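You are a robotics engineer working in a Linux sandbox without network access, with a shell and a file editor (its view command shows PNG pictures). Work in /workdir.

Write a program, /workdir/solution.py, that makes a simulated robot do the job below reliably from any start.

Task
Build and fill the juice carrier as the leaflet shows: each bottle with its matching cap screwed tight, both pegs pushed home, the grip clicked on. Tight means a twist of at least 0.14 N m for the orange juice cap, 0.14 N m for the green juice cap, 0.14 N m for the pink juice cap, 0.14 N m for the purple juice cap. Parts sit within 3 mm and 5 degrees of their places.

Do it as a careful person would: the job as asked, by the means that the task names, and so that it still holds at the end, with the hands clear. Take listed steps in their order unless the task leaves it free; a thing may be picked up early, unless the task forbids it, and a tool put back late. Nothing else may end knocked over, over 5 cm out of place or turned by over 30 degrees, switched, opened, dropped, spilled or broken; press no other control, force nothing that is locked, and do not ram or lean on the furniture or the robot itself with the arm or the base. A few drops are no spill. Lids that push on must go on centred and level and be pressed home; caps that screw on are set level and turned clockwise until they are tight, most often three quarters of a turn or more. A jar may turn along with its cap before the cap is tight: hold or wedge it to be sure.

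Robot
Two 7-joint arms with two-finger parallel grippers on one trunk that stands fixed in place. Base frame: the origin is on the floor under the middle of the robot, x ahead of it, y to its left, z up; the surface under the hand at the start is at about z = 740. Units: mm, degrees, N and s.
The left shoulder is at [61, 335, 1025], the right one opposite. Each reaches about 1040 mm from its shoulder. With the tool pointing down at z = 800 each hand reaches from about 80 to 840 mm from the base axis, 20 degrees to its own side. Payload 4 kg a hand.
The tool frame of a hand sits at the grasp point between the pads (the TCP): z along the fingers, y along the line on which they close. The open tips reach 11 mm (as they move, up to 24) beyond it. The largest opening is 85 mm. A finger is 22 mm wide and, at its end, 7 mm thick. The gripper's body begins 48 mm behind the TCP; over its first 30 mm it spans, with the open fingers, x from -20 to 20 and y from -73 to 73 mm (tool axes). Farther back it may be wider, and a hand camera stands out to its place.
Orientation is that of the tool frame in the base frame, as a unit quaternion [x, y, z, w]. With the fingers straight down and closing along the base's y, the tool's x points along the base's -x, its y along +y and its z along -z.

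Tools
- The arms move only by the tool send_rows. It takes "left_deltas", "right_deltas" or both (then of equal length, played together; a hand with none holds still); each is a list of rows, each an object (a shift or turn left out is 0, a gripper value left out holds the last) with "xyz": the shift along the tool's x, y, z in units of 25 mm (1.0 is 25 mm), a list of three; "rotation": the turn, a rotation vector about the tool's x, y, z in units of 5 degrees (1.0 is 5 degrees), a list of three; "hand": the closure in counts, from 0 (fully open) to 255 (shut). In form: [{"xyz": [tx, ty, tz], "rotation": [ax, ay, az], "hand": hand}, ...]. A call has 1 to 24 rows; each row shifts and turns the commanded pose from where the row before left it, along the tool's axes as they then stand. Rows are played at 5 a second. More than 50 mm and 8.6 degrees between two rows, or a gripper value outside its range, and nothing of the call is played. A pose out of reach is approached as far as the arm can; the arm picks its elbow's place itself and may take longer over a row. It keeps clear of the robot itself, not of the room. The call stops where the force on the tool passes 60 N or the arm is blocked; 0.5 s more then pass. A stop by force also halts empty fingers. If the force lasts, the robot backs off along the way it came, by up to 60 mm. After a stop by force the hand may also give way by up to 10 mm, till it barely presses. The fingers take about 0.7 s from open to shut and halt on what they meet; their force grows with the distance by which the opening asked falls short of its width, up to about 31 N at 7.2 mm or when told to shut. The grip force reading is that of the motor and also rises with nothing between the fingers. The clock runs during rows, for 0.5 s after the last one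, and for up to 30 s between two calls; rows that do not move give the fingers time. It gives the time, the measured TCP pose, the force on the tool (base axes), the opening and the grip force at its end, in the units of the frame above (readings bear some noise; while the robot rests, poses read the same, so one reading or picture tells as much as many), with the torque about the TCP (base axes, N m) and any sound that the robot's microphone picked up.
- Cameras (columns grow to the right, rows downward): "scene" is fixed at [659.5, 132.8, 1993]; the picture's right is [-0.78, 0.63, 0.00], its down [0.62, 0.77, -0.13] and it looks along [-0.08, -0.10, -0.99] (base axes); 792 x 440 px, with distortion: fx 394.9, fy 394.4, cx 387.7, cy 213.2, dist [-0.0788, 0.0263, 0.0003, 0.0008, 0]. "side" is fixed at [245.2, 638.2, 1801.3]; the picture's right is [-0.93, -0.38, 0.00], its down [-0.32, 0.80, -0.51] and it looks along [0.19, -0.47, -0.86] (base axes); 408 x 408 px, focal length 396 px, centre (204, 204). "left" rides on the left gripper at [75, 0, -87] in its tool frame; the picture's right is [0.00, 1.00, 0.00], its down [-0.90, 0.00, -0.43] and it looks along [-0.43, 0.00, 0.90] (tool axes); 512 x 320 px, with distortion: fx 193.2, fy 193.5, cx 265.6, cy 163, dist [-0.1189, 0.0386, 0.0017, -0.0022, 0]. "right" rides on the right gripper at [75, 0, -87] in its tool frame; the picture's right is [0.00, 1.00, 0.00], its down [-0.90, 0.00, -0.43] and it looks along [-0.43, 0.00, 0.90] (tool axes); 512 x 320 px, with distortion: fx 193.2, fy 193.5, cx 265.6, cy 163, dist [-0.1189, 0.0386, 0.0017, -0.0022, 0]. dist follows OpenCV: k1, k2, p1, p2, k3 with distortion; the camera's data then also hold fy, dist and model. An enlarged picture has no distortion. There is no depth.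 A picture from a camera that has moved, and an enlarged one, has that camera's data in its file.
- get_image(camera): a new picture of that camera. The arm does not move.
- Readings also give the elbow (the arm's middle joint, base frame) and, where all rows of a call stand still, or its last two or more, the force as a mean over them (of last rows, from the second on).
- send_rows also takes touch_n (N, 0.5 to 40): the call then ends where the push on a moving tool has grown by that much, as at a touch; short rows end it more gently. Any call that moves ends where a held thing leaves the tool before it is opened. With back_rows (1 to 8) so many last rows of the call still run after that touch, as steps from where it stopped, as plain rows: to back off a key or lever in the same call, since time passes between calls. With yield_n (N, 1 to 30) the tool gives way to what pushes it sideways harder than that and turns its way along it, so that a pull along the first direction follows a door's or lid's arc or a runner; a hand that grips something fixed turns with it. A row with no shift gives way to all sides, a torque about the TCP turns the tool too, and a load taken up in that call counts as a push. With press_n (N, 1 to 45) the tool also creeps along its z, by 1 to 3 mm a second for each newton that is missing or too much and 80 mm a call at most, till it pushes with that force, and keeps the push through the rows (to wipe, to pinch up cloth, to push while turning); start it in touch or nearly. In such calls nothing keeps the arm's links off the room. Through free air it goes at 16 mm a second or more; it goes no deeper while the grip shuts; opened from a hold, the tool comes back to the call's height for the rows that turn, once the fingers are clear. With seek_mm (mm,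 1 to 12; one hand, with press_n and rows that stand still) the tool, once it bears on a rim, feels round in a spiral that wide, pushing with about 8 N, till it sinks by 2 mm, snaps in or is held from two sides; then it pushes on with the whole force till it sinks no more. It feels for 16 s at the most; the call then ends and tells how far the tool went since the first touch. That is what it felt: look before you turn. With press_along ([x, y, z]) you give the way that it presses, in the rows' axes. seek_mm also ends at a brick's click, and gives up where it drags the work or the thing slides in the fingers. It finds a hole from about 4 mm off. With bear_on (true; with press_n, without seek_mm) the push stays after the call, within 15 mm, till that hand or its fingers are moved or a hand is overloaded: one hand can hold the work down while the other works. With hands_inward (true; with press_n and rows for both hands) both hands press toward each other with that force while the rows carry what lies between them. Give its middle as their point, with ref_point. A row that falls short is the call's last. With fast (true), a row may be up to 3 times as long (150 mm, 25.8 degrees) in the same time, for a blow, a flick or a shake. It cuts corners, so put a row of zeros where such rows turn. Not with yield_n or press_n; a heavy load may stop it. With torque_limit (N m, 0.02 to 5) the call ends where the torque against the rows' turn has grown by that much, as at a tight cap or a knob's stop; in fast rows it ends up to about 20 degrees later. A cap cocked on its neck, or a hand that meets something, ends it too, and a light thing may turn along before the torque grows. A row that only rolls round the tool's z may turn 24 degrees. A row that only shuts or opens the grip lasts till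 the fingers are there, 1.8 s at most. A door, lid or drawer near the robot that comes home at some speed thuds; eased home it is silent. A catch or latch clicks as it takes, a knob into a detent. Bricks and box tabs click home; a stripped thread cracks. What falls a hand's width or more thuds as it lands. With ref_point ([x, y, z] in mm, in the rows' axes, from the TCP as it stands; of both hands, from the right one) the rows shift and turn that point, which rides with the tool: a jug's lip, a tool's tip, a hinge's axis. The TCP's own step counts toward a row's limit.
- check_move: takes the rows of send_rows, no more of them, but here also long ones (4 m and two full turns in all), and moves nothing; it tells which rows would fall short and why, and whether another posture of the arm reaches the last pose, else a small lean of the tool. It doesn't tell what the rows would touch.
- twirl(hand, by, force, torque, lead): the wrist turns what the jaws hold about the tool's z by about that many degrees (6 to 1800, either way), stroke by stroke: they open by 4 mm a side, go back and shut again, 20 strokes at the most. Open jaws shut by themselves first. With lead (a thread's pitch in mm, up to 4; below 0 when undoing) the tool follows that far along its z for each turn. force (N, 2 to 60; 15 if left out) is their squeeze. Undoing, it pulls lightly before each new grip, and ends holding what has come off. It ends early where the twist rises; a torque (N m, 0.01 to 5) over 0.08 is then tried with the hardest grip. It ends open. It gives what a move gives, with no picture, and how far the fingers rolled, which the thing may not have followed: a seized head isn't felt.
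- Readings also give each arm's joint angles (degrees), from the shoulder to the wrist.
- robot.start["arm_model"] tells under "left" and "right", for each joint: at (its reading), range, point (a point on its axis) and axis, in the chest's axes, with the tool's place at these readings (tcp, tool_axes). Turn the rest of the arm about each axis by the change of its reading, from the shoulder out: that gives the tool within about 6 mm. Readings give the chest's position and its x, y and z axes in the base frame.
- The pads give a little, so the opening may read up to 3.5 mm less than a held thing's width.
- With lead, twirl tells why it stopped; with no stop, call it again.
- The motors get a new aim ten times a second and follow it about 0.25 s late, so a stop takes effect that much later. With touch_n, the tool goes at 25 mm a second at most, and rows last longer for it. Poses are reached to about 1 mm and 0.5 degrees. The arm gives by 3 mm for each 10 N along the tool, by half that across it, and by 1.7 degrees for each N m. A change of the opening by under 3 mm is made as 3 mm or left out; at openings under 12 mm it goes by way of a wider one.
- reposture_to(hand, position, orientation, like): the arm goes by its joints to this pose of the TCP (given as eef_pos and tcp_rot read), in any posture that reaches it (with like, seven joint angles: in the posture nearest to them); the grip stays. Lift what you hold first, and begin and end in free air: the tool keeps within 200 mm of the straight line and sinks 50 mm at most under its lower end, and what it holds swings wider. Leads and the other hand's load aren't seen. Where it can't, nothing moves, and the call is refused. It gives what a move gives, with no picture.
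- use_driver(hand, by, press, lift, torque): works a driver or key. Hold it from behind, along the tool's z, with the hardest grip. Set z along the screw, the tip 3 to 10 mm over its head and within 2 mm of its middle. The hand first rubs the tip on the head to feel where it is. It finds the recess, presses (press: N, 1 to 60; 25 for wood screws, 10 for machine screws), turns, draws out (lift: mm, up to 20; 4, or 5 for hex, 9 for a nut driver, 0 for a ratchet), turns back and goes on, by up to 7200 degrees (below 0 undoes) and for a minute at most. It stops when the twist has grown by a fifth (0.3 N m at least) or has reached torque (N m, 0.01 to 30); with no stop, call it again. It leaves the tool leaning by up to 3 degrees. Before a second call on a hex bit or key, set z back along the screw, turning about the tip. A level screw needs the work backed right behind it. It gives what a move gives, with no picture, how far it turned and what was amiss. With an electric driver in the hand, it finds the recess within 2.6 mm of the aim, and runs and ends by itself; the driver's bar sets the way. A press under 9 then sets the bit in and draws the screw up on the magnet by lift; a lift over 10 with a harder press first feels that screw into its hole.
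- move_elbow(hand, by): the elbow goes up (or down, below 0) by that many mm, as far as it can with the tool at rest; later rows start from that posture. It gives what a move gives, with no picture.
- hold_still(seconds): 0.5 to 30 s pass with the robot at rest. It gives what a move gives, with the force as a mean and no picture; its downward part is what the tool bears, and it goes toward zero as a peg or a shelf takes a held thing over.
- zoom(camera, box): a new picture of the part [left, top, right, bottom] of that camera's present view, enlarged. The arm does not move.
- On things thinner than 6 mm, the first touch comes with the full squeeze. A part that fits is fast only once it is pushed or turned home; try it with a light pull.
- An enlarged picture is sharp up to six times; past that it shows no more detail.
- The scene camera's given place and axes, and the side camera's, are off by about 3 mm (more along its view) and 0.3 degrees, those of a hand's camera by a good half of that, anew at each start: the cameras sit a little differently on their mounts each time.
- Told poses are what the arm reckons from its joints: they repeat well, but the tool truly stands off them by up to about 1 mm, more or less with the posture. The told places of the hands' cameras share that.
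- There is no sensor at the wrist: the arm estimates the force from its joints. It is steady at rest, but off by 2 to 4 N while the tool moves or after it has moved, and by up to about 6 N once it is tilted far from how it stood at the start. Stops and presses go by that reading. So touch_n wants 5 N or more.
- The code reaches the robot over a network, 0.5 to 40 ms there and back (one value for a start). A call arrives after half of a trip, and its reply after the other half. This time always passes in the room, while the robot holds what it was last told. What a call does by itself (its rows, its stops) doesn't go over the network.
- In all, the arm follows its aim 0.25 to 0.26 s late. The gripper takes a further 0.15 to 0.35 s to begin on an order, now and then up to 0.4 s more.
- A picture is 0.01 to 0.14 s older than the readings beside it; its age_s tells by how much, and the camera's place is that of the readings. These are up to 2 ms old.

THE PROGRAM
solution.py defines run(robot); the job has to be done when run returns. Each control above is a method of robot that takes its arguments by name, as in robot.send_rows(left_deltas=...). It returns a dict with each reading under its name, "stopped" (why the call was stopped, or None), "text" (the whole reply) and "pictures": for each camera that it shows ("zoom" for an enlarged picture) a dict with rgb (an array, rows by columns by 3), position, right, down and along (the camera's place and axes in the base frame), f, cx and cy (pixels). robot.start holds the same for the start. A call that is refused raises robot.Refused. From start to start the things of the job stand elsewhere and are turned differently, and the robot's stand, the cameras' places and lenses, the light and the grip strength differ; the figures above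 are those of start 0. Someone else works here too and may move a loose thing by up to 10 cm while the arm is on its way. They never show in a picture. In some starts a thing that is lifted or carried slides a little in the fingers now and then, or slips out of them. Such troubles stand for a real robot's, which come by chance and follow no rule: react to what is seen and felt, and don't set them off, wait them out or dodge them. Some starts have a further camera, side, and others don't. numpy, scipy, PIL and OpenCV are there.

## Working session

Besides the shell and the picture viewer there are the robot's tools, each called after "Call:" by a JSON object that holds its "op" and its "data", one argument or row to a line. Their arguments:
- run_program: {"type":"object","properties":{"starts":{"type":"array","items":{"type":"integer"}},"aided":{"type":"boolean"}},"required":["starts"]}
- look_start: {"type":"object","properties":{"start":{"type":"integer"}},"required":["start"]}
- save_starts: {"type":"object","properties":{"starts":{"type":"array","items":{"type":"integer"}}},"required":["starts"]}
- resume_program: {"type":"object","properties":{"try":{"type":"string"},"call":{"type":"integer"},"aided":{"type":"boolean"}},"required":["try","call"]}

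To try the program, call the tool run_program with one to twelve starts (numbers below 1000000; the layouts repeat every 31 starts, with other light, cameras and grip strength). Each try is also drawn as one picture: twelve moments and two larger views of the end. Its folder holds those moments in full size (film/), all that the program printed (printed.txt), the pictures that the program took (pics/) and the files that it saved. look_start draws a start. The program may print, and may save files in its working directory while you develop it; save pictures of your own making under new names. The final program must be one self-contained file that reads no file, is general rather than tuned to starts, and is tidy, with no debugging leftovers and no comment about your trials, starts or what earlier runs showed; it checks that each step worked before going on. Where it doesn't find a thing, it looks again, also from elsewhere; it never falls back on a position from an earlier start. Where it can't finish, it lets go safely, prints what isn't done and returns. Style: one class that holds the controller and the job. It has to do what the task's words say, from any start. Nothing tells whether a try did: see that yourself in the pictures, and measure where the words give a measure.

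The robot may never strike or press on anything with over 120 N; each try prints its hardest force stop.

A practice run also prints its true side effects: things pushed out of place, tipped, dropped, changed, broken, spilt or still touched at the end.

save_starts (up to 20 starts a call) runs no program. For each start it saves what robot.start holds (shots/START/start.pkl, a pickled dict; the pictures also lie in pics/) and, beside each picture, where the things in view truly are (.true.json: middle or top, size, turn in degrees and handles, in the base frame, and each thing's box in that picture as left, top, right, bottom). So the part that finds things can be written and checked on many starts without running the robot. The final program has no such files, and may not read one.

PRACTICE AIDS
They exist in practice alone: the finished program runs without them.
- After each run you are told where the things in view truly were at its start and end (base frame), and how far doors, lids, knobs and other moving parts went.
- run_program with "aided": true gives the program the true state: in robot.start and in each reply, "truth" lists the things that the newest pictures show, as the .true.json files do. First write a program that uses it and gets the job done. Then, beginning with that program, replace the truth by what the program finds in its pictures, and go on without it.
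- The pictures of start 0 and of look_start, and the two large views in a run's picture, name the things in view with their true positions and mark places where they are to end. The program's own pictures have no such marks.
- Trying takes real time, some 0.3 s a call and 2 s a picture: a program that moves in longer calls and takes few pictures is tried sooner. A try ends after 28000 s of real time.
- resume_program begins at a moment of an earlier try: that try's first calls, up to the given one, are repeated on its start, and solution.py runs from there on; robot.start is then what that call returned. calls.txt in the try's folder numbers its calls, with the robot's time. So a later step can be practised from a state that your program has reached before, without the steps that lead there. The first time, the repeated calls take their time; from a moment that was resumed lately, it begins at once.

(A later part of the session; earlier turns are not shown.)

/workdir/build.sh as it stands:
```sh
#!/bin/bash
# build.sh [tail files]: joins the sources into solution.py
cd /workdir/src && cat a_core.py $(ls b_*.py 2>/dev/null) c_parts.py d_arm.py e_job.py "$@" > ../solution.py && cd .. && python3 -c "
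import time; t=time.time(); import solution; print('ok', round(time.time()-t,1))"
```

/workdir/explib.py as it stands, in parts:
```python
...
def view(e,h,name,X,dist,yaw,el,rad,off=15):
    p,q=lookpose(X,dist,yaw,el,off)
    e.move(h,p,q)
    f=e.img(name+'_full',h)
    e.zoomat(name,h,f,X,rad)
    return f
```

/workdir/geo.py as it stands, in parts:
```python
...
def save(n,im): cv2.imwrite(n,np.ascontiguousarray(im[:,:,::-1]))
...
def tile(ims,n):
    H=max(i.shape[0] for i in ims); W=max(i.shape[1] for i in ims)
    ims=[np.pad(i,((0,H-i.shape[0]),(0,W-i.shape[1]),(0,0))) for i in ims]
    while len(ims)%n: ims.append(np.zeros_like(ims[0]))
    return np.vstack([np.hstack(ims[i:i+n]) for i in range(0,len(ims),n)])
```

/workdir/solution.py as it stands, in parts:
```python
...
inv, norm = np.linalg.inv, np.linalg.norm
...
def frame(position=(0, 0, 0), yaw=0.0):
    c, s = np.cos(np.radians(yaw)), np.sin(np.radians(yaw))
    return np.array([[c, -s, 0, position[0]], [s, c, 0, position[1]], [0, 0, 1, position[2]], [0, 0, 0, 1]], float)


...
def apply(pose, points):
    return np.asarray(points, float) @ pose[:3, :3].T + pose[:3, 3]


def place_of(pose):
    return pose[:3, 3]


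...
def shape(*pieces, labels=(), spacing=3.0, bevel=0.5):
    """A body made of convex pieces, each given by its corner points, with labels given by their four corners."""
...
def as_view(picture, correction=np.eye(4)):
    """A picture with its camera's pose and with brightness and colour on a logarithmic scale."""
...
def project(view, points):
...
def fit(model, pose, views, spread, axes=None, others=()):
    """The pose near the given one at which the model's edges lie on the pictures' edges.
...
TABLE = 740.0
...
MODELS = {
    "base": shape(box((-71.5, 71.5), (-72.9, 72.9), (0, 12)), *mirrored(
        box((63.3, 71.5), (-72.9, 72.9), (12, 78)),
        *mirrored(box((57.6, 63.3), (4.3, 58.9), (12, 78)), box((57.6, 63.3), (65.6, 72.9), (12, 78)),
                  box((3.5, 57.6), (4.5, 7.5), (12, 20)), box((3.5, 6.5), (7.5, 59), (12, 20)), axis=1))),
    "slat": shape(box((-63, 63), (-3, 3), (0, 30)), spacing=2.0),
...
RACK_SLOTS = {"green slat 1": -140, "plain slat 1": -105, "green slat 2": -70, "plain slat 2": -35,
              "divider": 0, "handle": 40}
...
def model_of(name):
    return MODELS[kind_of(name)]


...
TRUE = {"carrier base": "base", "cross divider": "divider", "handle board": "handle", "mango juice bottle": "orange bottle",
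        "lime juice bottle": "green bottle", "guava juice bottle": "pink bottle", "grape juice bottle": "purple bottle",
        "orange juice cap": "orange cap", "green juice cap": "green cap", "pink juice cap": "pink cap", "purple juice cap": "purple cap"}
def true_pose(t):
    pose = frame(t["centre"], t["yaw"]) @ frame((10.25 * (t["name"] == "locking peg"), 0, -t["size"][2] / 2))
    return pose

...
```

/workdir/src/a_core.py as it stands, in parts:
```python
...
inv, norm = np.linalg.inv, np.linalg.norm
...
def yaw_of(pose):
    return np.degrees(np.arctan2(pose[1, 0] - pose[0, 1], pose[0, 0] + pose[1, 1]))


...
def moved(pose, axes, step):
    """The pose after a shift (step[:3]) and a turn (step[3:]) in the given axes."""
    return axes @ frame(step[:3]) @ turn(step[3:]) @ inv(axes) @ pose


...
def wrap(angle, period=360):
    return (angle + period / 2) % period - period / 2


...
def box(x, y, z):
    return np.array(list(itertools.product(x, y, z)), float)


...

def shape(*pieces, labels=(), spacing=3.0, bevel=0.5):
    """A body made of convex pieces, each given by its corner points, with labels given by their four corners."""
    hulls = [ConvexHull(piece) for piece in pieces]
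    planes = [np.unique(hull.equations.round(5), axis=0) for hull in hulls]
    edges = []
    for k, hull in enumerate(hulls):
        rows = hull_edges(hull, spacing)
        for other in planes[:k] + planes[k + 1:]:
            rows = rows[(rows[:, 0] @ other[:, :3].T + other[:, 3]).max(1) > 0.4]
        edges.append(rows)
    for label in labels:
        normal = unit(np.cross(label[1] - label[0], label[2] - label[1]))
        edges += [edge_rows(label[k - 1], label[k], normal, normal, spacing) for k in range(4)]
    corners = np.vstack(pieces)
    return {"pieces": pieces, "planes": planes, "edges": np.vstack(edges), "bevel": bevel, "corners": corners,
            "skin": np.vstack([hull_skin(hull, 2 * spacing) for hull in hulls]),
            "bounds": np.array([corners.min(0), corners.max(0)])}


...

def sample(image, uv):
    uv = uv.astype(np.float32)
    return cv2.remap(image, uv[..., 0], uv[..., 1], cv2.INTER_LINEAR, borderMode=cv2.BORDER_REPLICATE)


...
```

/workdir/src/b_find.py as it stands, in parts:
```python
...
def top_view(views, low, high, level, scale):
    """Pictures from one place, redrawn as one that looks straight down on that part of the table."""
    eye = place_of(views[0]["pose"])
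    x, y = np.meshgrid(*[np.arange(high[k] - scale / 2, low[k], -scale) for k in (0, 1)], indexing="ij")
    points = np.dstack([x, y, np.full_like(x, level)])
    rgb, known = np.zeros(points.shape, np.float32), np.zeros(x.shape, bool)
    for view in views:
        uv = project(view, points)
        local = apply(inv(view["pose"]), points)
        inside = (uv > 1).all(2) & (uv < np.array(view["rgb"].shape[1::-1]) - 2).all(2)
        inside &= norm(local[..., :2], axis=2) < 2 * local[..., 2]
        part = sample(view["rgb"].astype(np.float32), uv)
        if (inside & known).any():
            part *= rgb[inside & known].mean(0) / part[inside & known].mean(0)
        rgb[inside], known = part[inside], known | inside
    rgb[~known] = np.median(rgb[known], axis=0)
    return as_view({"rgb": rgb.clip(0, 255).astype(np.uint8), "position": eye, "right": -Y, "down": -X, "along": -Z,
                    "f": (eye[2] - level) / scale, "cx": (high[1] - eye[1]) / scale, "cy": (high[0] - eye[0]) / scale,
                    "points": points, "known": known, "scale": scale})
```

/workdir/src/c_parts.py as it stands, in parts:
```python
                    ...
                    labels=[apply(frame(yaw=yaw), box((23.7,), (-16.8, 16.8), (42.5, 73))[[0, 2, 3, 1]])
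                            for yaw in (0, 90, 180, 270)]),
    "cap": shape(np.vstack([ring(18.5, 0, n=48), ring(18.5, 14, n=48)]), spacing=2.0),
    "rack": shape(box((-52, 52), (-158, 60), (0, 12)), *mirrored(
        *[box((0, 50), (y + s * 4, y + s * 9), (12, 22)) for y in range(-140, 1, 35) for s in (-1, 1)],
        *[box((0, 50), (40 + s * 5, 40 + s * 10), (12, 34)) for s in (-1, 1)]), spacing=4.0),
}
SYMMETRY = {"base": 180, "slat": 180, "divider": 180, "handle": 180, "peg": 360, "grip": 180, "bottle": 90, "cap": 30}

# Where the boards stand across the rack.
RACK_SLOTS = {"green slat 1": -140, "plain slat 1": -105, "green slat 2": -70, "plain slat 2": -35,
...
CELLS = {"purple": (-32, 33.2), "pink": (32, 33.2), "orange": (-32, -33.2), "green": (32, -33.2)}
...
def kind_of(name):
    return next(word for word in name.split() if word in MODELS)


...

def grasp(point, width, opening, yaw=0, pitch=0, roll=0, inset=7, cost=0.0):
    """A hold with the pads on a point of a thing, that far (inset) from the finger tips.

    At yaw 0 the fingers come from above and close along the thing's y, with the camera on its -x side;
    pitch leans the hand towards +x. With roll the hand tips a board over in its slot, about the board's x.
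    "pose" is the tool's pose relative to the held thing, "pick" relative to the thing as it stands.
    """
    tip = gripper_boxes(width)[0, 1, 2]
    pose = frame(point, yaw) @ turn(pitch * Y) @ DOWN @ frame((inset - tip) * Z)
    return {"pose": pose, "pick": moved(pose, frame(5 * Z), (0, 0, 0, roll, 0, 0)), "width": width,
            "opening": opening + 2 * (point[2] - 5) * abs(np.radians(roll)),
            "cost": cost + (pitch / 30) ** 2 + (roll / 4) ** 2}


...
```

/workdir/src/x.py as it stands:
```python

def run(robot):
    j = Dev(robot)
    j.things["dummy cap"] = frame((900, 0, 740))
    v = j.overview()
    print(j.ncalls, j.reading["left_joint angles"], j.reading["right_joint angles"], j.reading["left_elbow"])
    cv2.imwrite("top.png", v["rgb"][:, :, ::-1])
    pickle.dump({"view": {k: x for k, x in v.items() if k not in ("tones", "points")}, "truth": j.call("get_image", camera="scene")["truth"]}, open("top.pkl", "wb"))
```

View /workdir/tmp/a.png

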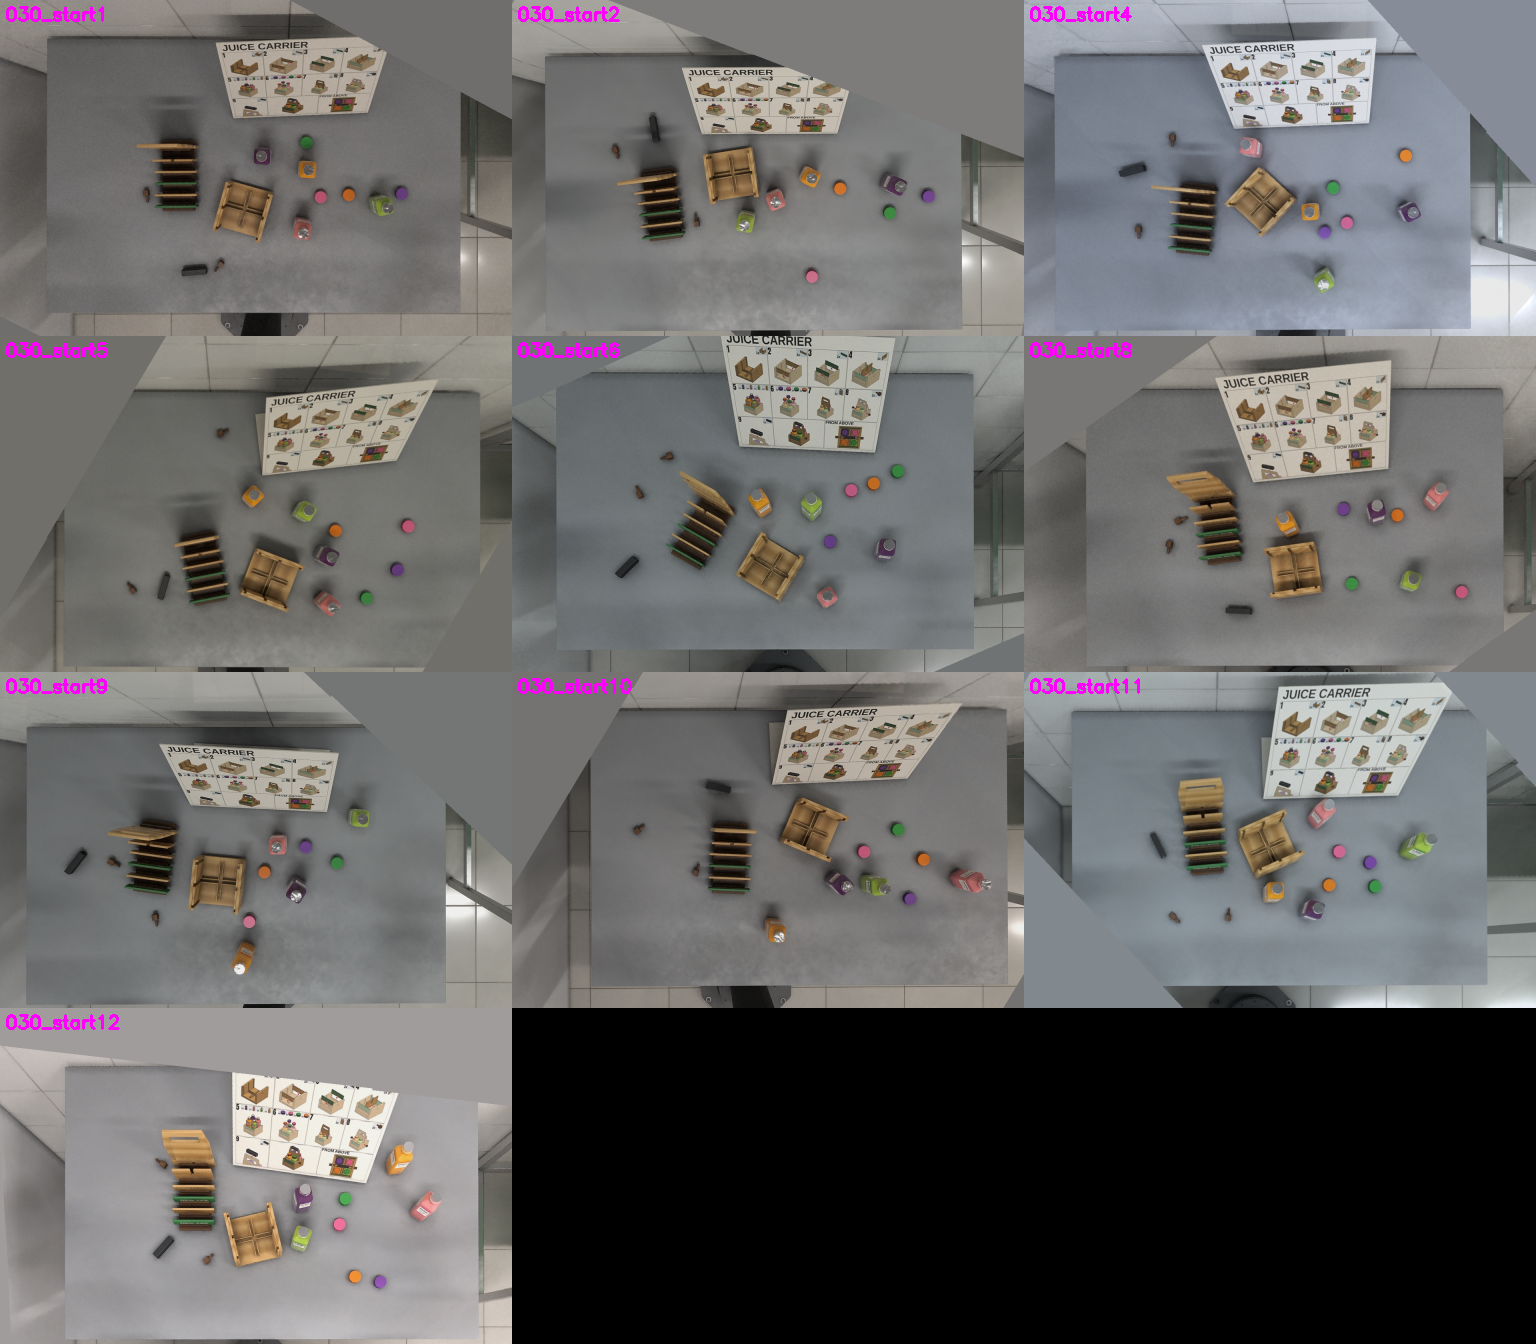

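```bash
cd /workdir; cat > mos.py <<'E'
import pickle,glob,numpy as np,cv2,geo
from solution import *
def mosaics():
    out={}
    for f in sorted(glob.glob('runs/0*_start*/top.pkl')):
        out.setdefault(int(f.split('start')[1].split('/')[0]),f)
    return dict(sorted(out.items()))
def load(f):
    d=pickle.load(open(f,'rb')); v=d['view']
    v=as_view(v)
    return v,d['truth']
def true_things(truth):
    things={}
    d=next(t for t in truth if t["name"]=="cross divider")
    rack=things["rack"]=frame((*d["centre"][:2],TABLE),d["yaw"])
    for name,y in RACK_SLOTS.items(): things[name]=rack@frame((0,y,12))
    k=0
    for t in truth:
        if t["name"]=="locking peg": k+=1; things[f"peg {k}"]=true_pose(t)
        elif t["name"] in TRUE and TRUE[t["name"]] not in things: things[TRUE[t["name"]]]=true_pose(t)
    return things
E
cat > t7.py <<'E'
from mos import *
S={}
for s,f in mosaics().items():
    v,truth=load(f); th=true_things(truth)
    base=fit(MODELS['base'],th['base'],[v],(6,6,.5,.05,.05,2))
    off=place_of(base['pose'])-place_of(th['base'])
    grey=np.median(v['tones'][300:750,200:1050].reshape(-1,3),0)
    print(s,off.round(1),round(base['support'],2),grey.round(2),place_of(v['pose']).round())
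    lab=np.full(v['rgb'].shape[:2],-1,np.int32); names=sorted(th,key=lambda n:(n!='rack',-norm(place_of(th[n])-place_of(v['pose']))))
    for i,n in enumerate(names):
        p=fit(model_of(n),frame(off)@th[n],[v],(2,2,.5,.05,.05,1))['pose']
        for pc in model_of(n)['pieces']:
            cv2.fillConvexPoly(lab,cv2.convexHull((project(v,apply(p,pc))*16).astype(np.int32)),i,8,4)
    for i,n in enumerate(names):
        m=cv2.erode((lab==i).astype(np.uint8),np.ones((3,3)))>0
        S.setdefault(n.rstrip(' 12'),[]).append((v['tones']-grey)[m])
for n,l in S.items():
    t=np.vstack(l); ch=np.hypot(t[:,1],t[:,2]); hue=np.degrees(np.arctan2(t[:,2],t[:,1]))
    m=ch>0.2
    q=[3,15,50,85,97]
    print(f"{n:14s} frac {m.mean():.2f} hue",np.percentile(hue[m],q).round(),'chroma',np.percentile(ch[m],q).round(2),'L',np.percentile(t[m,0],q).round(2))
pickle.dump(S,open('tmp/cols.pkl','wb'))
# scatter
im=np.full((700,1400,3),255,np.uint8)
col={'base':(200,160,90),'rack':(90,50,20),'green slat':(0,90,40),'plain slat':(220,200,120),'peg':(0,0,0),'orange bottle':(255,190,0),'orange cap':(255,90,0),'green bottle':(150,220,0),'green cap':(0,200,90),'pink bottle':(255,140,140),'pink cap':(255,0,160),'purple bottle':(100,0,90),'purple cap':(110,0,255)}
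rng=np.random.default_rng(0)
for n,c in col.items():
    t=np.vstack(S[n]); t=t[rng.permutation(len(t))[:2500]]
    for a in t:
        cv2.circle(im,(int(250+a[1]*250),int(350-a[2]*280)),1,c,-1)
        if np.hypot(a[1],a[2])>0.15: cv2.circle(im,(int(1000+np.degrees(np.arctan2(a[2],a[1]))*2.2),int(250-a[0]*300)),1,c,-1)
geo.save('tmp/a.png',im)
E
python3 t7.py
```

```text
1 [ 0.6  5.  -0. ] 0.83 [ 3.68  0.03 -0.01] [ 762.  -86. 1829.]
2 [ 0.7 -3.3  0. ] 0.69 [3.74 0.01 0.  ] [ 792.   -9. 1916.]
3 [ 0.  -3.7  0. ] 0.96 [ 3.75 -0.13  0.02] [ 583.  134. 1879.]
4 [-2.2  2.9  0.1] 0.94 [ 3.81 -0.13 -0.02] [ 622. -175. 1890.]
5 [-4.7 -1.1  0.1] 0.84 [3.66 0.04 0.02] [ 645.  102. 1922.]
6 [1.  5.9 0.2] 0.98 [ 3.7  -0.05  0.02] [ 342. -154. 1882.]
7 [-3.2 -3.8  0.1] 0.89 [ 3.7  -0.07  0.03] [  49.   19. 2150.]
8 [0.4 3.2 0.1] 0.91 [3.72 0.01 0.  ] [ 369. -246. 1864.]
9 [-4.9  9.8  0.2] 0.79 [ 3.71 -0.01  0.01] [ 870. -144. 1827.]
10 [1.1 1.2 0.1] 0.89 [ 3.7   0.02 -0.  ] [ 778.  181. 1890.]
11 [-0.1  1.1 -0. ] 0.81 [ 3.81 -0.09  0.01] [ 392.  220. 1805.]
12 [-6.9  0.9 -0.1] 0.92 [ 3.9   0.01 -0.01] [ 216.  -24. 1860.]
rack           frac 0.88 hue [-10.  -7.  -3.  -0.   5.] chroma [0.21 0.25 0.32 0.4  0.46] L [-1.08 -1.01 -0.83 -0.55 -0.41]
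peg            frac 0.95 hue [-8. -6. -4. -2. -1.] chroma [0.23 0.28 0.37 0.44 0.48] L [-0.65 -0.51 -0.4  -0.33 -0.26]
green bottle   frac 0.66 hue [35. 39. 40. 44. 51.] chroma [0.22 0.29 0.6  0.81 0.9 ] L [-0.32 -0.22 -0.1  -0.01  0.06]
green slat     frac 0.96 hue [20. 65. 90. 95. 97.] chroma [0.22 0.28 0.37 0.45 0.49] L [-0.82 -0.62 -0.36 -0.27 -0.22]
plain slat     frac 1.00 hue [ 2.  6.  8.  9. 10.] chroma [0.37 0.46 0.51 0.57 0.62] L [-0.74 -0.48 -0.13  0.02  0.06]
handle         frac 1.00 hue [ 0.  7.  9. 10. 11.] chroma [0.36 0.46 0.56 0.64 0.7 ] L [-0.62 -0.24 -0.08  0.01  0.07]
divider        frac 1.00 hue [ 3.  5.  7.  9. 10.] chroma [0.43 0.5  0.57 0.65 0.69] L [-0.63 -0.37 -0.22 -0.01  0.03]
orange cap     frac 1.00 hue [-2.  1.  6.  9. 10.] chroma [0.73 0.99 1.26 1.38 1.41] L [-0.4  -0.18 -0.13 -0.1  -0.07]
pink bottle    frac 0.71 hue [-38. -30. -28. -24. -20.] chroma [0.22 0.3  0.46 0.53 0.56] L [-0.26 -0.15 -0.02  0.09  0.13]
base           frac 1.00 hue [ 4.  6.  7.  9. 10.] chroma [0.42 0.48 0.55 0.6  0.65] L [-0.57 -0.34 -0.14 -0.01  0.07]
pink cap       frac 1.00 hue [-55. -55. -53. -51. -50.] chroma [0.45 0.51 0.64 0.67 0.68] L [-0.32 -0.    0.05  0.08  0.15]
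green cap      frac 1.00 hue [92. 93. 94. 95. 95.] chroma [0.41 0.57 0.68 0.73 0.76] L [-0.52 -0.32 -0.23 -0.2  -0.18]
orange bottle  frac 0.74 hue [-2.  2.  8. 15. 17.] chroma [0.23 0.4  0.87 1.28 1.52] L [-0.32 -0.22 -0.11 -0.02  0.1 ]
purple bottle  frac 0.38 hue [-95. -90. -86. -75. -63.] chroma [0.21 0.24 0.35 0.45 0.51] L [-0.5  -0.44 -0.37 -0.29 -0.22]Traceback (most recent call last):
  File "/workdir/t7.py", line 28, in <module>
    t=np.vstack(S[n]); t=t[rng.permutation(len(t))[:2500]]
                ~^^^
KeyError: 'purple cap'
```

View /workdir/tmp/a.png

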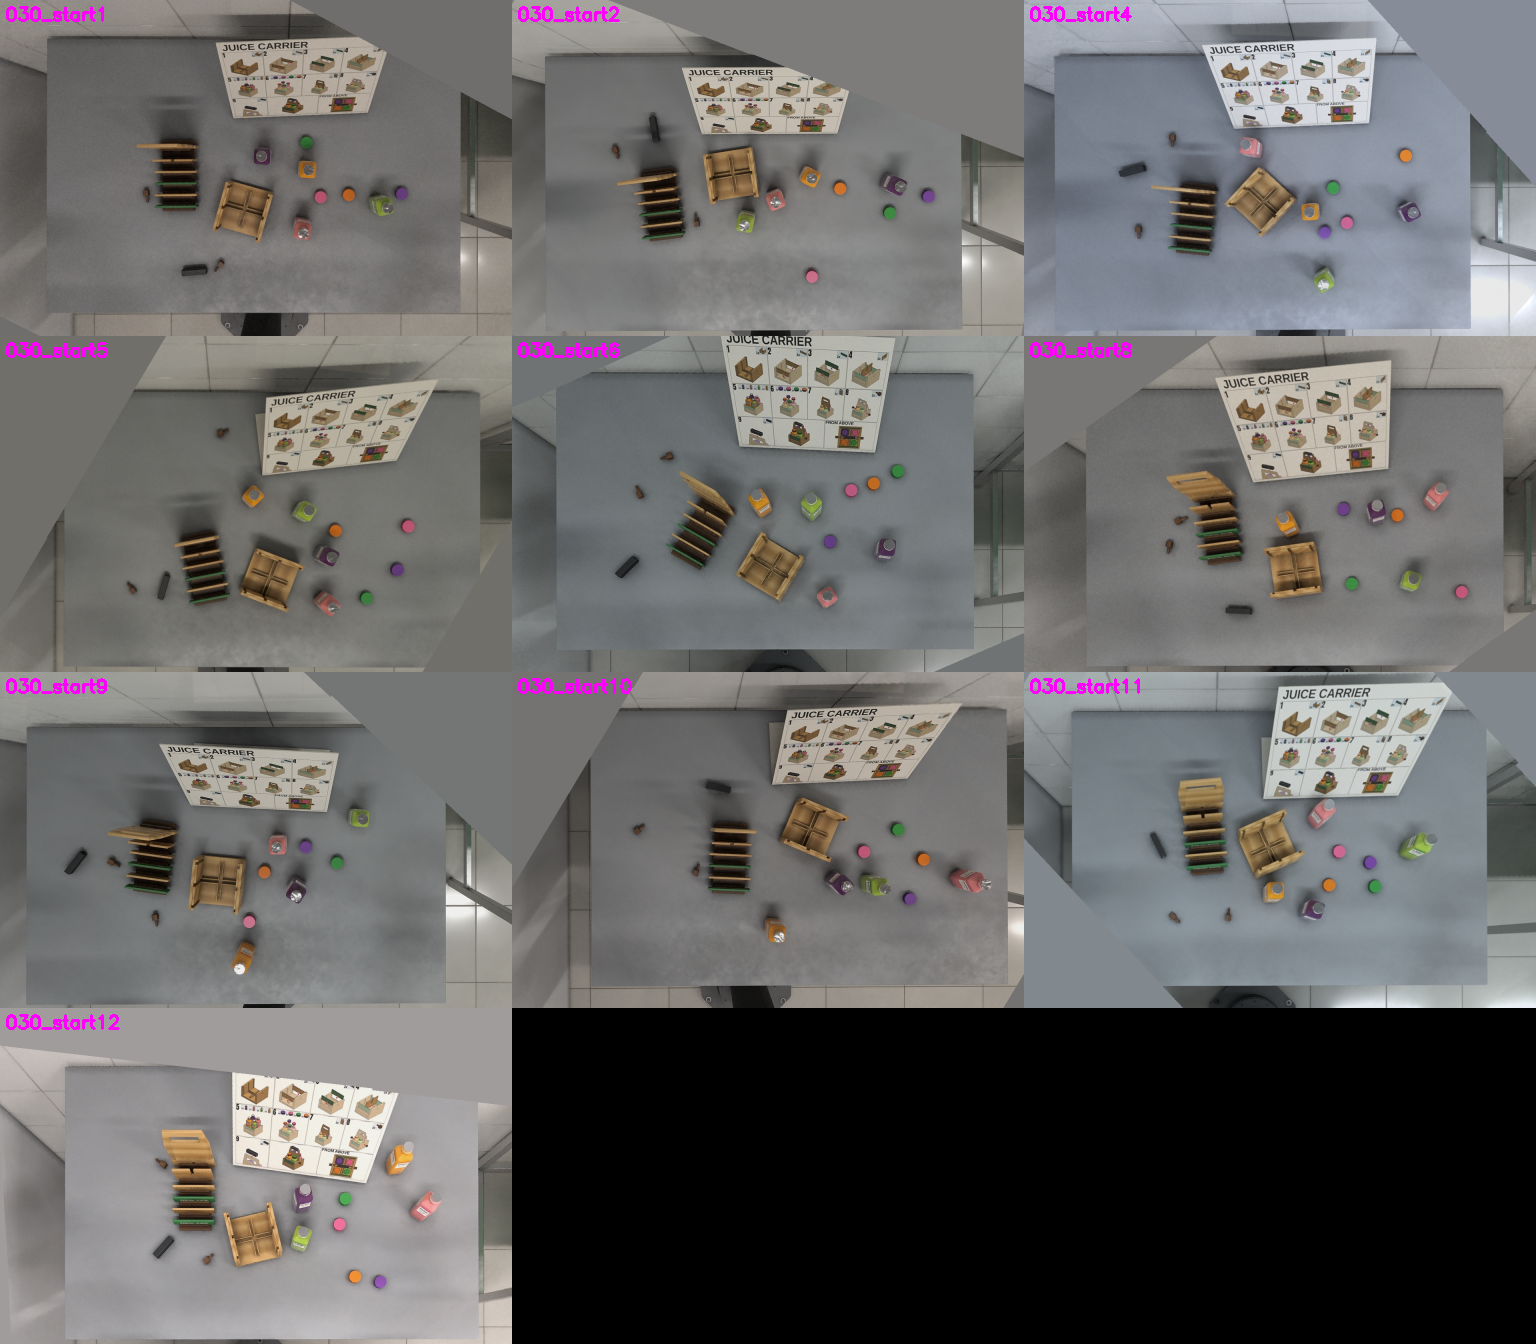

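```bash
cd /workdir; python3 - <<'E'
import re
a=open('src/a_core.py').read()
a=a.replace('''def shape(*pieces, labels=(), spacing=3.0, bevel=0.5):
    """A body made of convex pieces, each given by its corner points, with labels given by their four corners."""''','''def shape(*pieces, labels=(), spacing=3.0, bevel=0.5, bare=()):
    """A body made of convex pieces, each given by its corner points, with labels given by their four corners.

    The pieces whose numbers are in bare do not have the body's colour.
    """''')
a=a.replace('''"bevel": bevel, "corners": corners,
''','''"bevel": bevel, "corners": corners,
            "bare": bare,
''')
a=a.replace('''def sample(image, uv):''','''def point_under(view, uv, height):
    """The point at that height which the pixel shows."""
    flat = (np.array(uv, float) + 0.5 - (view["cx"], view["cy"])) / (view["f"], view.get("fy", view["f"]))
    flat = cv2.undistortPoints(flat[None, None], np.eye(3), np.array(view.get("dist", np.zeros(5)), float))[0, 0]
    eye, ray = place_of(view["pose"]), view["pose"][:3, :3] @ (*flat, 1)
    return eye + ray * (height - eye[2]) / min(ray[2], -0.1)


def sample(image, uv):''')
open('src/a_core.py','w').write(a)
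c=open('src/c_parts.py').read()
c=c.replace('''for yaw in (0, 90, 180, 270)]),
    "cap"''','''for yaw in (0, 90, 180, 270)], bare=(1,)),
    "cap"''')
c=c.replace('''spacing=4.0),
}
SYMMETRY = {''','''spacing=4.0),
    "leaflet": shape(np.vstack([box((0, 170), (-210, 210), (0,)), box((148,), (-210, 210), (257,))]), spacing=8.0),
}
SYMMETRY = {"leaflet": 360, "rack": 360, ''')
c=c.replace('''# Where the boards stand''','''# The ranges of hue, chroma and lightness of each thing's colour, measured against the table's grey.
WOOD = ((3, 16), (0.3, 0.8), (-0.9, 0.5))
BROWN = ((-14, 1), (0.2, 0.6), (-2, -0.2))
PAINTS = {
    "base": WOOD, "plain slat": WOOD, "divider": WOOD, "handle": WOOD, "rack": BROWN, "peg": BROWN,
    "green slat": ((70, 112), (0.2, 2), (-2, 0.3)),
    "grip": ((-200, 200), (-1, 0.15), (-2, -0.5)),
    "leaflet": ((-200, 200), (-1, 0.25), (0.2, 2)),
    "orange cap": ((-4, 16), (0.85, 3), (-1, 0.5)), "orange bottle": ((-2, 22), (0.45, 3), (-0.6, 0.5)),
    "green cap": ((78, 112), (0.35, 3), (-1, 0.5)), "green bottle": ((28, 62), (0.25, 3), (-1, 0.5)),
    "pink cap": ((-66, -44), (0.35, 3), (-0.5, 0.5)), "pink bottle": ((-41, -15), (0.25, 3), (-0.5, 0.5)),
    "purple cap": ((-145, -104), (0.25, 3), (-1, 0.5)), "purple bottle": ((-100, -64), (0.17, 3), (-1, 0.2)),
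}

# Where the boards stand''')
c=c.replace('''def grasp(point''','''def paint_of(name):
    return PAINTS[name.rstrip(" 12")]


def grasp(point''',1)
open('src/c_parts.py','w').write(c)
b=open('src/b_find.py').read()
b=b.replace('''"cy": (high[0] - eye[0]) / scale,
                    "points": points, "known": known, "scale": scale})''','''"cy": (high[0] - eye[0]) / scale})''')
b+='''

def paint_map(view, paint):
    """How well (0 to 1) each pixel that is not yet accounted for fits a colour."""
    if "colours" not in view:
        tones = view["tones"][::4, ::4].reshape(-1, 3)
        chroma = norm(tones[:, 1:], axis=1)
        light, a, b = (view["tones"] - np.median(tones[chroma <= max(0.25, chroma.min())], axis=0)).transpose(2, 0, 1)
        view.update(colours=(np.degrees(np.arctan2(b, a)), np.hypot(a, b), light), paints={}, vacant=np.ones_like(light))
        for model, pose in view["covers"]:
            blank_out(view, model, pose)
    if paint not in view["paints"]:
        view["paints"][paint] = np.prod([(np.minimum(value - low, high - value) / soft + 1).clip(0, 1) for
                                         value, (low, high), soft in zip(view["colours"], paint, (4, 0.08, 0.1))], 0)
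    return view["paints"][paint]


def fill(image, uv, value):
    cv2.fillConvexPoly(image, cv2.convexHull((16 * uv.clip(-1e4, 1e4)).astype(np.int32)), value, cv2.LINE_8, 4)


def blank_out(view, model, pose, margin=2.5):
    """Marks the pixels that show a body as accounted for."""
    for piece in model["pieces"]:
        grown = apply(pose, (piece[:, None] + margin * np.r_[np.eye(3), -np.eye(3)]).reshape(-1, 3))
        if ((grown - place_of(view["pose"])) @ view["pose"][:3, 2]).min() > 5:
            fill(view["vacant"], project(view, grown), 0)


def match(view, parts, pose, reach):
    """Lays the outlines of coloured parts (model, paint, pose in the group) over the picture, up to reach (mm) aside.

    Returns the best score and its pose. The score is the share of the right colours inside less that just outside.
    """
    paints = list({paint: None for _, paint, _ in parts})
    pieces = [(apply(pose @ place, piece), 255 if k in model["bare"] else paints.index(paint) + 1)
              for model, paint, place in parts for k, piece in enumerate(model["pieces"])]
    corners = np.vstack([points for points, _ in pieces])
    middle = (corners.min(0) + corners.max(0)) / 2
    depths = (corners - place_of(view["pose"])) @ view["pose"][:3, 2]
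    pixel, uv = depths.mean() / view["f"], project(view, corners)
    if depths.min() < 30 or np.ptp(uv, axis=0).max() > 1500:
        return -1.0, pose
    halo, reach = int(7 / pixel) + 1, int(reach / pixel)
    low = uv.min(0) - halo - 1
    size = (np.ptp(uv, axis=0) + 2 * halo + 4).astype(int)
    labels = np.zeros(size[::-1], np.uint8)
    for points, label in sorted(pieces, key=lambda piece: piece[0][:, 2].max()):
        fill(labels, project(view, points) - low, label)
    around = (cv2.dilate(labels, np.ones((2 * halo + 1,) * 2)) > 0) & (cv2.dilate(labels, np.ones((3, 3))) == 0)
    painted = max(1, ((labels > 0) & (labels < 255)).sum())
    window = np.array([[1, 0, reach - low[0]], [0, 1, reach - low[1]]]), tuple((size + 2 * reach).tolist())
    score = 0
    for label, paint in enumerate(paints, 1):
        found = cv2.warpAffine(paint_map(view, paint), *window) * cv2.warpAffine(view["vacant"], *window)
        weights = ((labels == label) / painted - around / around.sum()).astype(np.float32)
        score = score + cv2.matchTemplate(found, weights, cv2.TM_CCORR)
    _, best, _, shift = cv2.minMaxLoc(score)
    return best, frame(point_under(view, project(view, middle) + shift - reach, middle[2]) - middle) @ pose


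def search(view, parts, rest, period):
    """The best match anywhere in the picture for a group of parts that rests at that height and lean."""
    corners = apply(rest, np.vstack([apply(place, model["corners"]) for model, _, place in parts]))
    middle, size = (corners.min(0) + corners.max(0)) / 2, norm(np.ptp(corners, axis=0)[:2])
    pixels = size * view["f"] / (view["pose"][2, 3] - middle[2])
    mass = np.max([paint_map(view, paint) for _, paint, _ in parts], 0) * view["vacant"]
    for _ in range(2):
        mass = cv2.blur(mass, (int(0.5 * pixels) | 1,) * 2)
    step = 30 if period <= 30 else 15 if size < 120 else 8
    matches = []
    for _ in range(4):
        _, amount, _, peak = cv2.minMaxLoc(mass)
        if matches and (amount < 0.15 or max(score for score, _ in matches) > 0.7):
            break
        cv2.circle(mass, peak, int(0.6 * pixels), 0, -1)
        place = point_under(view, peak, middle[2])
        matches += [match(view, parts, frame(place, yaw) @ frame(-middle) @ rest, 10 + size / 5)
                    for yaw in np.arange(0, period, step)]
    finer = []
    for _, pose in sorted(matches, key=lambda found: -found[0])[:3]:
        pivot = frame(apply(pose @ inv(rest), middle))
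        finer += [match(view, parts, moved(pose, pivot, (0, 0, 0, 0, 0, share * step)), 8) for share in (-1 / 3, 0, 1 / 3)]
    return max(finer, key=lambda found: found[0])
'''
open('src/b_find.py','w').write(b)
E
./build.sh dev.py x.py
cat > t8.py <<'E'
from mos import *
import time,sys
def detect(v,verbose=False):
    out={}
    for name in ['leaflet','base','rack',*[c+' cap' for c in CELLS],*[c+' bottle' for c in CELLS],'peg 1','peg 2','grip']:
        t=time.time()
        group={name:np.eye(4)}
        if name=='rack': group.update({n:frame((0,y,12)) for n,y in RACK_SLOTS.items()})
        parts=[(model_of(n),paint_of(n),p) for n,p in group.items()]
        sc,pose=search(v,parts,frame(TABLE*Z),SYMMETRY[kind_of(name)])
        t1=time.time()-t
        lead='handle' if name=='rack' else name
        r=fit(model_of(name),pose,[v],(1.5,1.5,.05,.05,.05,0.01 if 'cap' in name else 3),others=[(model_of(n),pose@p) for n,p in group.items() if n!=name])
        out[name]=(sc,pose,r['pose'],r['support'],t1,time.time()-t-t1)
        for n,p in group.items(): blank_out(v,model_of(n),pose@p)
    return out
if __name__=='__main__':
  ALL={}
  for s,f in mosaics().items():
    v,truth=load(f); th=true_things(truth); out=detect(v); ALL[s]=out
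    off=place_of(out['base'][2])-place_of(th['base'])
    line=[]
    for n,(sc,p0,p1,sup,t1,t2) in out.items():
        tt=[th[k] for k in th if k.rstrip(' 12')==n.rstrip(' 12')]
        if tt:
            t=min(tt,key=lambda t:norm(place_of(t)-place_of(p0))); per=SYMMETRY[kind_of(n)]
            e=lambda p:f"{norm((place_of(p)-off-place_of(t))[:2]):.0f}/{0 if 'cap' in n else abs(wrap(yaw_of(p)-yaw_of(t),per)):.0f}"
            line.append(f"{n[:2]}{n.split()[-1][0]} {sc:.2f} {e(p0)}>{e(p1)}")
        else: line.append(f"{n[:2]}{n.split()[-1][0]} {sc:.2f} s{sup:.2f}")
    print(s,' | '.join(line), f"t {sum(o[4] for o in out.values()):.1f} {sum(o[5] for o in out.values()):.1f}")
  pickle.dump(ALL,open('tmp/det.pkl','wb'))
E
python3 t8.py
```

```text
ok 0.7
1 lel 0.64 s0.96 | bab 0.97 1/1>0/0 | rar 0.76 1/1>2/2 | puc 0.91 s0.84 | pic 0.96 2/0>2/0 | orc 0.82 2/0>2/0 | grc 0.94 1/0>1/0 | pub 0.80 1/2>1/1 | pib 0.84 1/1>1/1 | orb 0.88 1/1>0/1 | grb 0.75 1/2>2/0 | pe1 0.78 0/2>0/1 | pe2 0.69 0/2>0/1 | grg 0.54 s0.37 t 3.2 0.4
2 lel 0.57 s0.63 | bab 0.98 1/0>0/0 | rar 0.81 2/0>3/0 | puc 0.94 s0.90 | pic 0.90 1/0>2/0 | orc 0.85 2/0>2/0 | grc 0.90 3/0>3/0 | pub 0.62 7/5>7/2 | pib 0.89 1/2>0/1 | orb 0.81 1/2>1/1 | grb 0.83 2/1>1/0 | pe1 0.84 3/2>2/1 | pe2 0.78 1/0>2/0 | grg 0.61 s0.30 t 3.0 0.4
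3 lel 0.53 s0.72 | bab 0.98 0/0>0/0 | rar 0.88 1/1>4/0 | puc 0.95 s0.91 | pic 0.94 3/0>3/0 | orc 0.84 1/0>2/0 | grc 0.90 2/0>2/0 | pub 0.58 3/3>2/1 | pib 0.83 4/3>3/1 | orb 0.74 1/2>1/2 | grb 0.87 1/0>1/0 | pe1 0.84 4/2>3/1 | pe2 0.79 4/2>4/2 | grg 0.80 s0.99 t 3.1 0.4
4 lel 0.62 s0.71 | bab 0.98 1/1>0/0 | rar 0.80 3/0>3/0 | puc 0.96 s1.00 | pic 0.98 2/0>1/0 | orc 0.84 3/0>3/0 | grc 0.97 2/0>2/0 | pub 0.61 2/2>2/2 | pib 0.81 2/2>1/0 | orb 0.91 1/3>1/3 | grb 0.74 1/2>1/1 | pe1 0.78 2/3>1/2 | pe2 0.81 2/2>2/2 | grg 0.86 s0.64 t 3.0 0.4
5 lel 0.55 s0.61 | bab 0.98 1/1>0/0 | rar 0.77 2/1>3/0 | puc 0.93 s0.89 | pic 0.94 1/0>1/0 | orc 0.82 1/0>1/0 | grc 0.88 2/0>1/0 | pub 0.56 2/7>1/3 | pib 0.84 2/1>1/0 | orb 0.83 1/4>1/2 | grb 0.73 3/1>1/0 | pe1 0.79 3/3>3/1 | pe2 0.78 1/2>1/2 | grg 0.50 s0.37 t 3.1 0.4
6 lel 0.45 s0.42 | bab 0.99 2/0>0/0 | rar 0.88 0/0>0/0 | puc 0.97 s0.83 | pic 0.96 1/0>1/0 | orc 0.84 0/0>1/0 | grc 0.92 1/0>0/0 | pub 0.59 3/3>1/0 | pib 0.94 3/1>2/1 | orb 0.81 3/0>1/2 | grb 0.79 5/3>2/1 | pe1 0.83 4/1>3/1 | pe2 0.86 3/3>3/2 | grg 0.54 s0.14 t 3.2 0.4
7 lel 0.58 s0.67 | bab 0.99 1/0>0/0 | rar 0.89 2/0>1/0 | puc 0.95 s0.93 | pic 0.95 1/0>1/0 | orc 0.82 2/0>2/0 | grc 0.92 1/0>0/0 | pub 0.64 3/7>1/2 | pib 0.81 2/1>1/0 | orb 0.81 3/3>2/2 | grb 0.75 2/2>0/1 | pe1 0.84 2/1>1/1 | pe2 0.85 0/1>0/0 | grg 0.88 s1.00 t 3.3 0.4
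8 lel 0.47 s0.71 | bab 0.98 1/0>0/0 | rar 0.87 3/0>2/1 | puc 0.97 s0.79 | pic 0.96 3/0>3/0 | orc 0.83 4/0>3/0 | grc 0.96 1/0>1/0 | pub 0.58 6/6>3/3 | pib 0.84 5/1>3/0 | orb 0.81 3/0>2/0 | grb 0.77 5/1>3/0 | pe1 0.83 3/2>2/1 | pe2 0.79 1/5>1/3 | grg 0.71 s0.50 t 3.3 0.4
9 lel 0.37 s0.11 | bab 0.97 1/1>0/0 | rar 0.79 3/1>3/1 | puc 0.97 s0.91 | pic 0.93 2/0>2/0 | orc 0.78 1/0>1/0 | grc 0.91 3/0>3/0 | pub 0.51 3/7>2/3 | pib 0.87 2/1>1/1 | orb 0.80 4/1>3/2 | grb 0.78 5/1>4/1 | pe1 0.84 4/1>4/0 | pe2 0.76 3/0>3/0 | grg 0.52 s0.21 t 3.1 0.4
10 lel 0.61 s0.53 | bab 0.98 1/0>0/0 | rar 0.79 2/0>4/0 | puc 0.93 s0.96 | pic 0.94 2/0>1/0 | orc 0.80 2/0>1/0 | grc 0.89 1/0>1/0 | pub 0.61 6/7>2/4 | pib 0.77 3/1>2/0 | orb 0.68 7/5>3/1 | grb 0.76 3/5>1/2 | pe1 0.87 4/1>4/1 | pe2 0.81 3/3>3/1 | grg 0.56 s0.59 t 3.1 0.4
11 lel 0.58 s0.36 | bab 0.98 1/0>0/0 | rar 0.87 1/0>2/0 | puc 0.93 s0.74 | pic 0.94 2/0>1/0 | orc 0.82 1/0>0/0 | grc 0.90 2/0>1/0 | pub 0.50 5/12>4/11 | pib 0.83 2/2>1/1 | orb 0.67 4/0>2/1 | grb 0.77 2/2>1/1 | pe1 0.87 2/4>1/2 | pe2 0.81 1/5>1/3 | grg 0.53 s0.18 t 3.6 0.4
12 lel 0.55 s0.14 | bab 0.98 0/1>0/0 | rar 0.86 1/1>1/0 | puc 0.95 s0.94 | pic 0.94 2/0>2/0 | orc 0.79 4/0>2/0 | grc 0.91 2/0>2/0 | pub 0.62 6/3>2/1 | pib 0.75 2/5>1/2 | orb 0.74 3/3>2/2 | grb 0.82 3/1>1/0 | pe1 0.78 2/5>2/2 | pe2 0.85 0/1>1/0 | grg 0.87 s1.00 t 2.8 0.4
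```

```bash
cd /workdir; cat > t9.py <<'E'
from mos import *
import dv
ALL=pickle.load(open('tmp/det.pkl','rb')); ims=[]
for s,f in mosaics().items():
    v,truth=load(f); p=ALL[s]['grip'][1]
    uv=project(v,place_of(p)+10*Z)
    c=cv2.getRectSubPix(v['rgb'],(80,80),tuple(uv)); c=(255*(c/255.)**0.55).astype(np.uint8)
    c=cv2.resize(c,None,fx=3,fy=3,interpolation=cv2.INTER_CUBIC).copy()
    for q in project(v,apply(p,MODELS['grip']['corners'])): cv2.circle(c,tuple(((q-uv+40)*3).astype(int).tolist()),1,(255,0,0),-1)
    cv2.putText(c,str(s),(5,20),0,0.6,(255,0,255),2); ims.append(c)
    paint_map(v,WOOD); L=v['colours'][2]; 
    pts=apply(p,box(np.arange(-30,31,5),(-4,0,4),(20,))); print(s,place_of(p).round(),round(yaw_of(p)),np.percentile(sample(L,project(v,pts)[None]),[5,50,95]).round(2))
geo.save('tmp/a.png',geo.tile(ims,6))
E
python3 t9.py
```

```text
1 [248. -67. 740.] 0 [-0.81 -0.77 -0.72]
2 [1053.   22.  740.] 70 [-0.59 -0.54 -0.52]
3 [857. 388. 740.] 145 [-0.7  -0.68 -0.64]
4 [719. 454. 740.] 110 [-0.64 -0.6  -0.59]
5 [574. -79. 740.] 70 [-0.48 -0.46 -0.44]
6 [212.  31. 740.] 90 [-0.78 -0.7  -0.61]
7 [424. 350. 740.] 125 [-0.55 -0.54 -0.53]
8 [211.  -4. 740.] 95 [-0.84 -0.73 -0.69]
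9 [1064.  122.  740.] 90 [-0.55 -0.53 -0.5 ]
10 [240.   5. 740.] 20 [-0.82 -0.77 -0.74]
11 [214. 190. 740.] 90 [-0.85 -0.71 -0.65]
12 [501. 285. 740.] 135 [-0.57 -0.55 -0.54]
```

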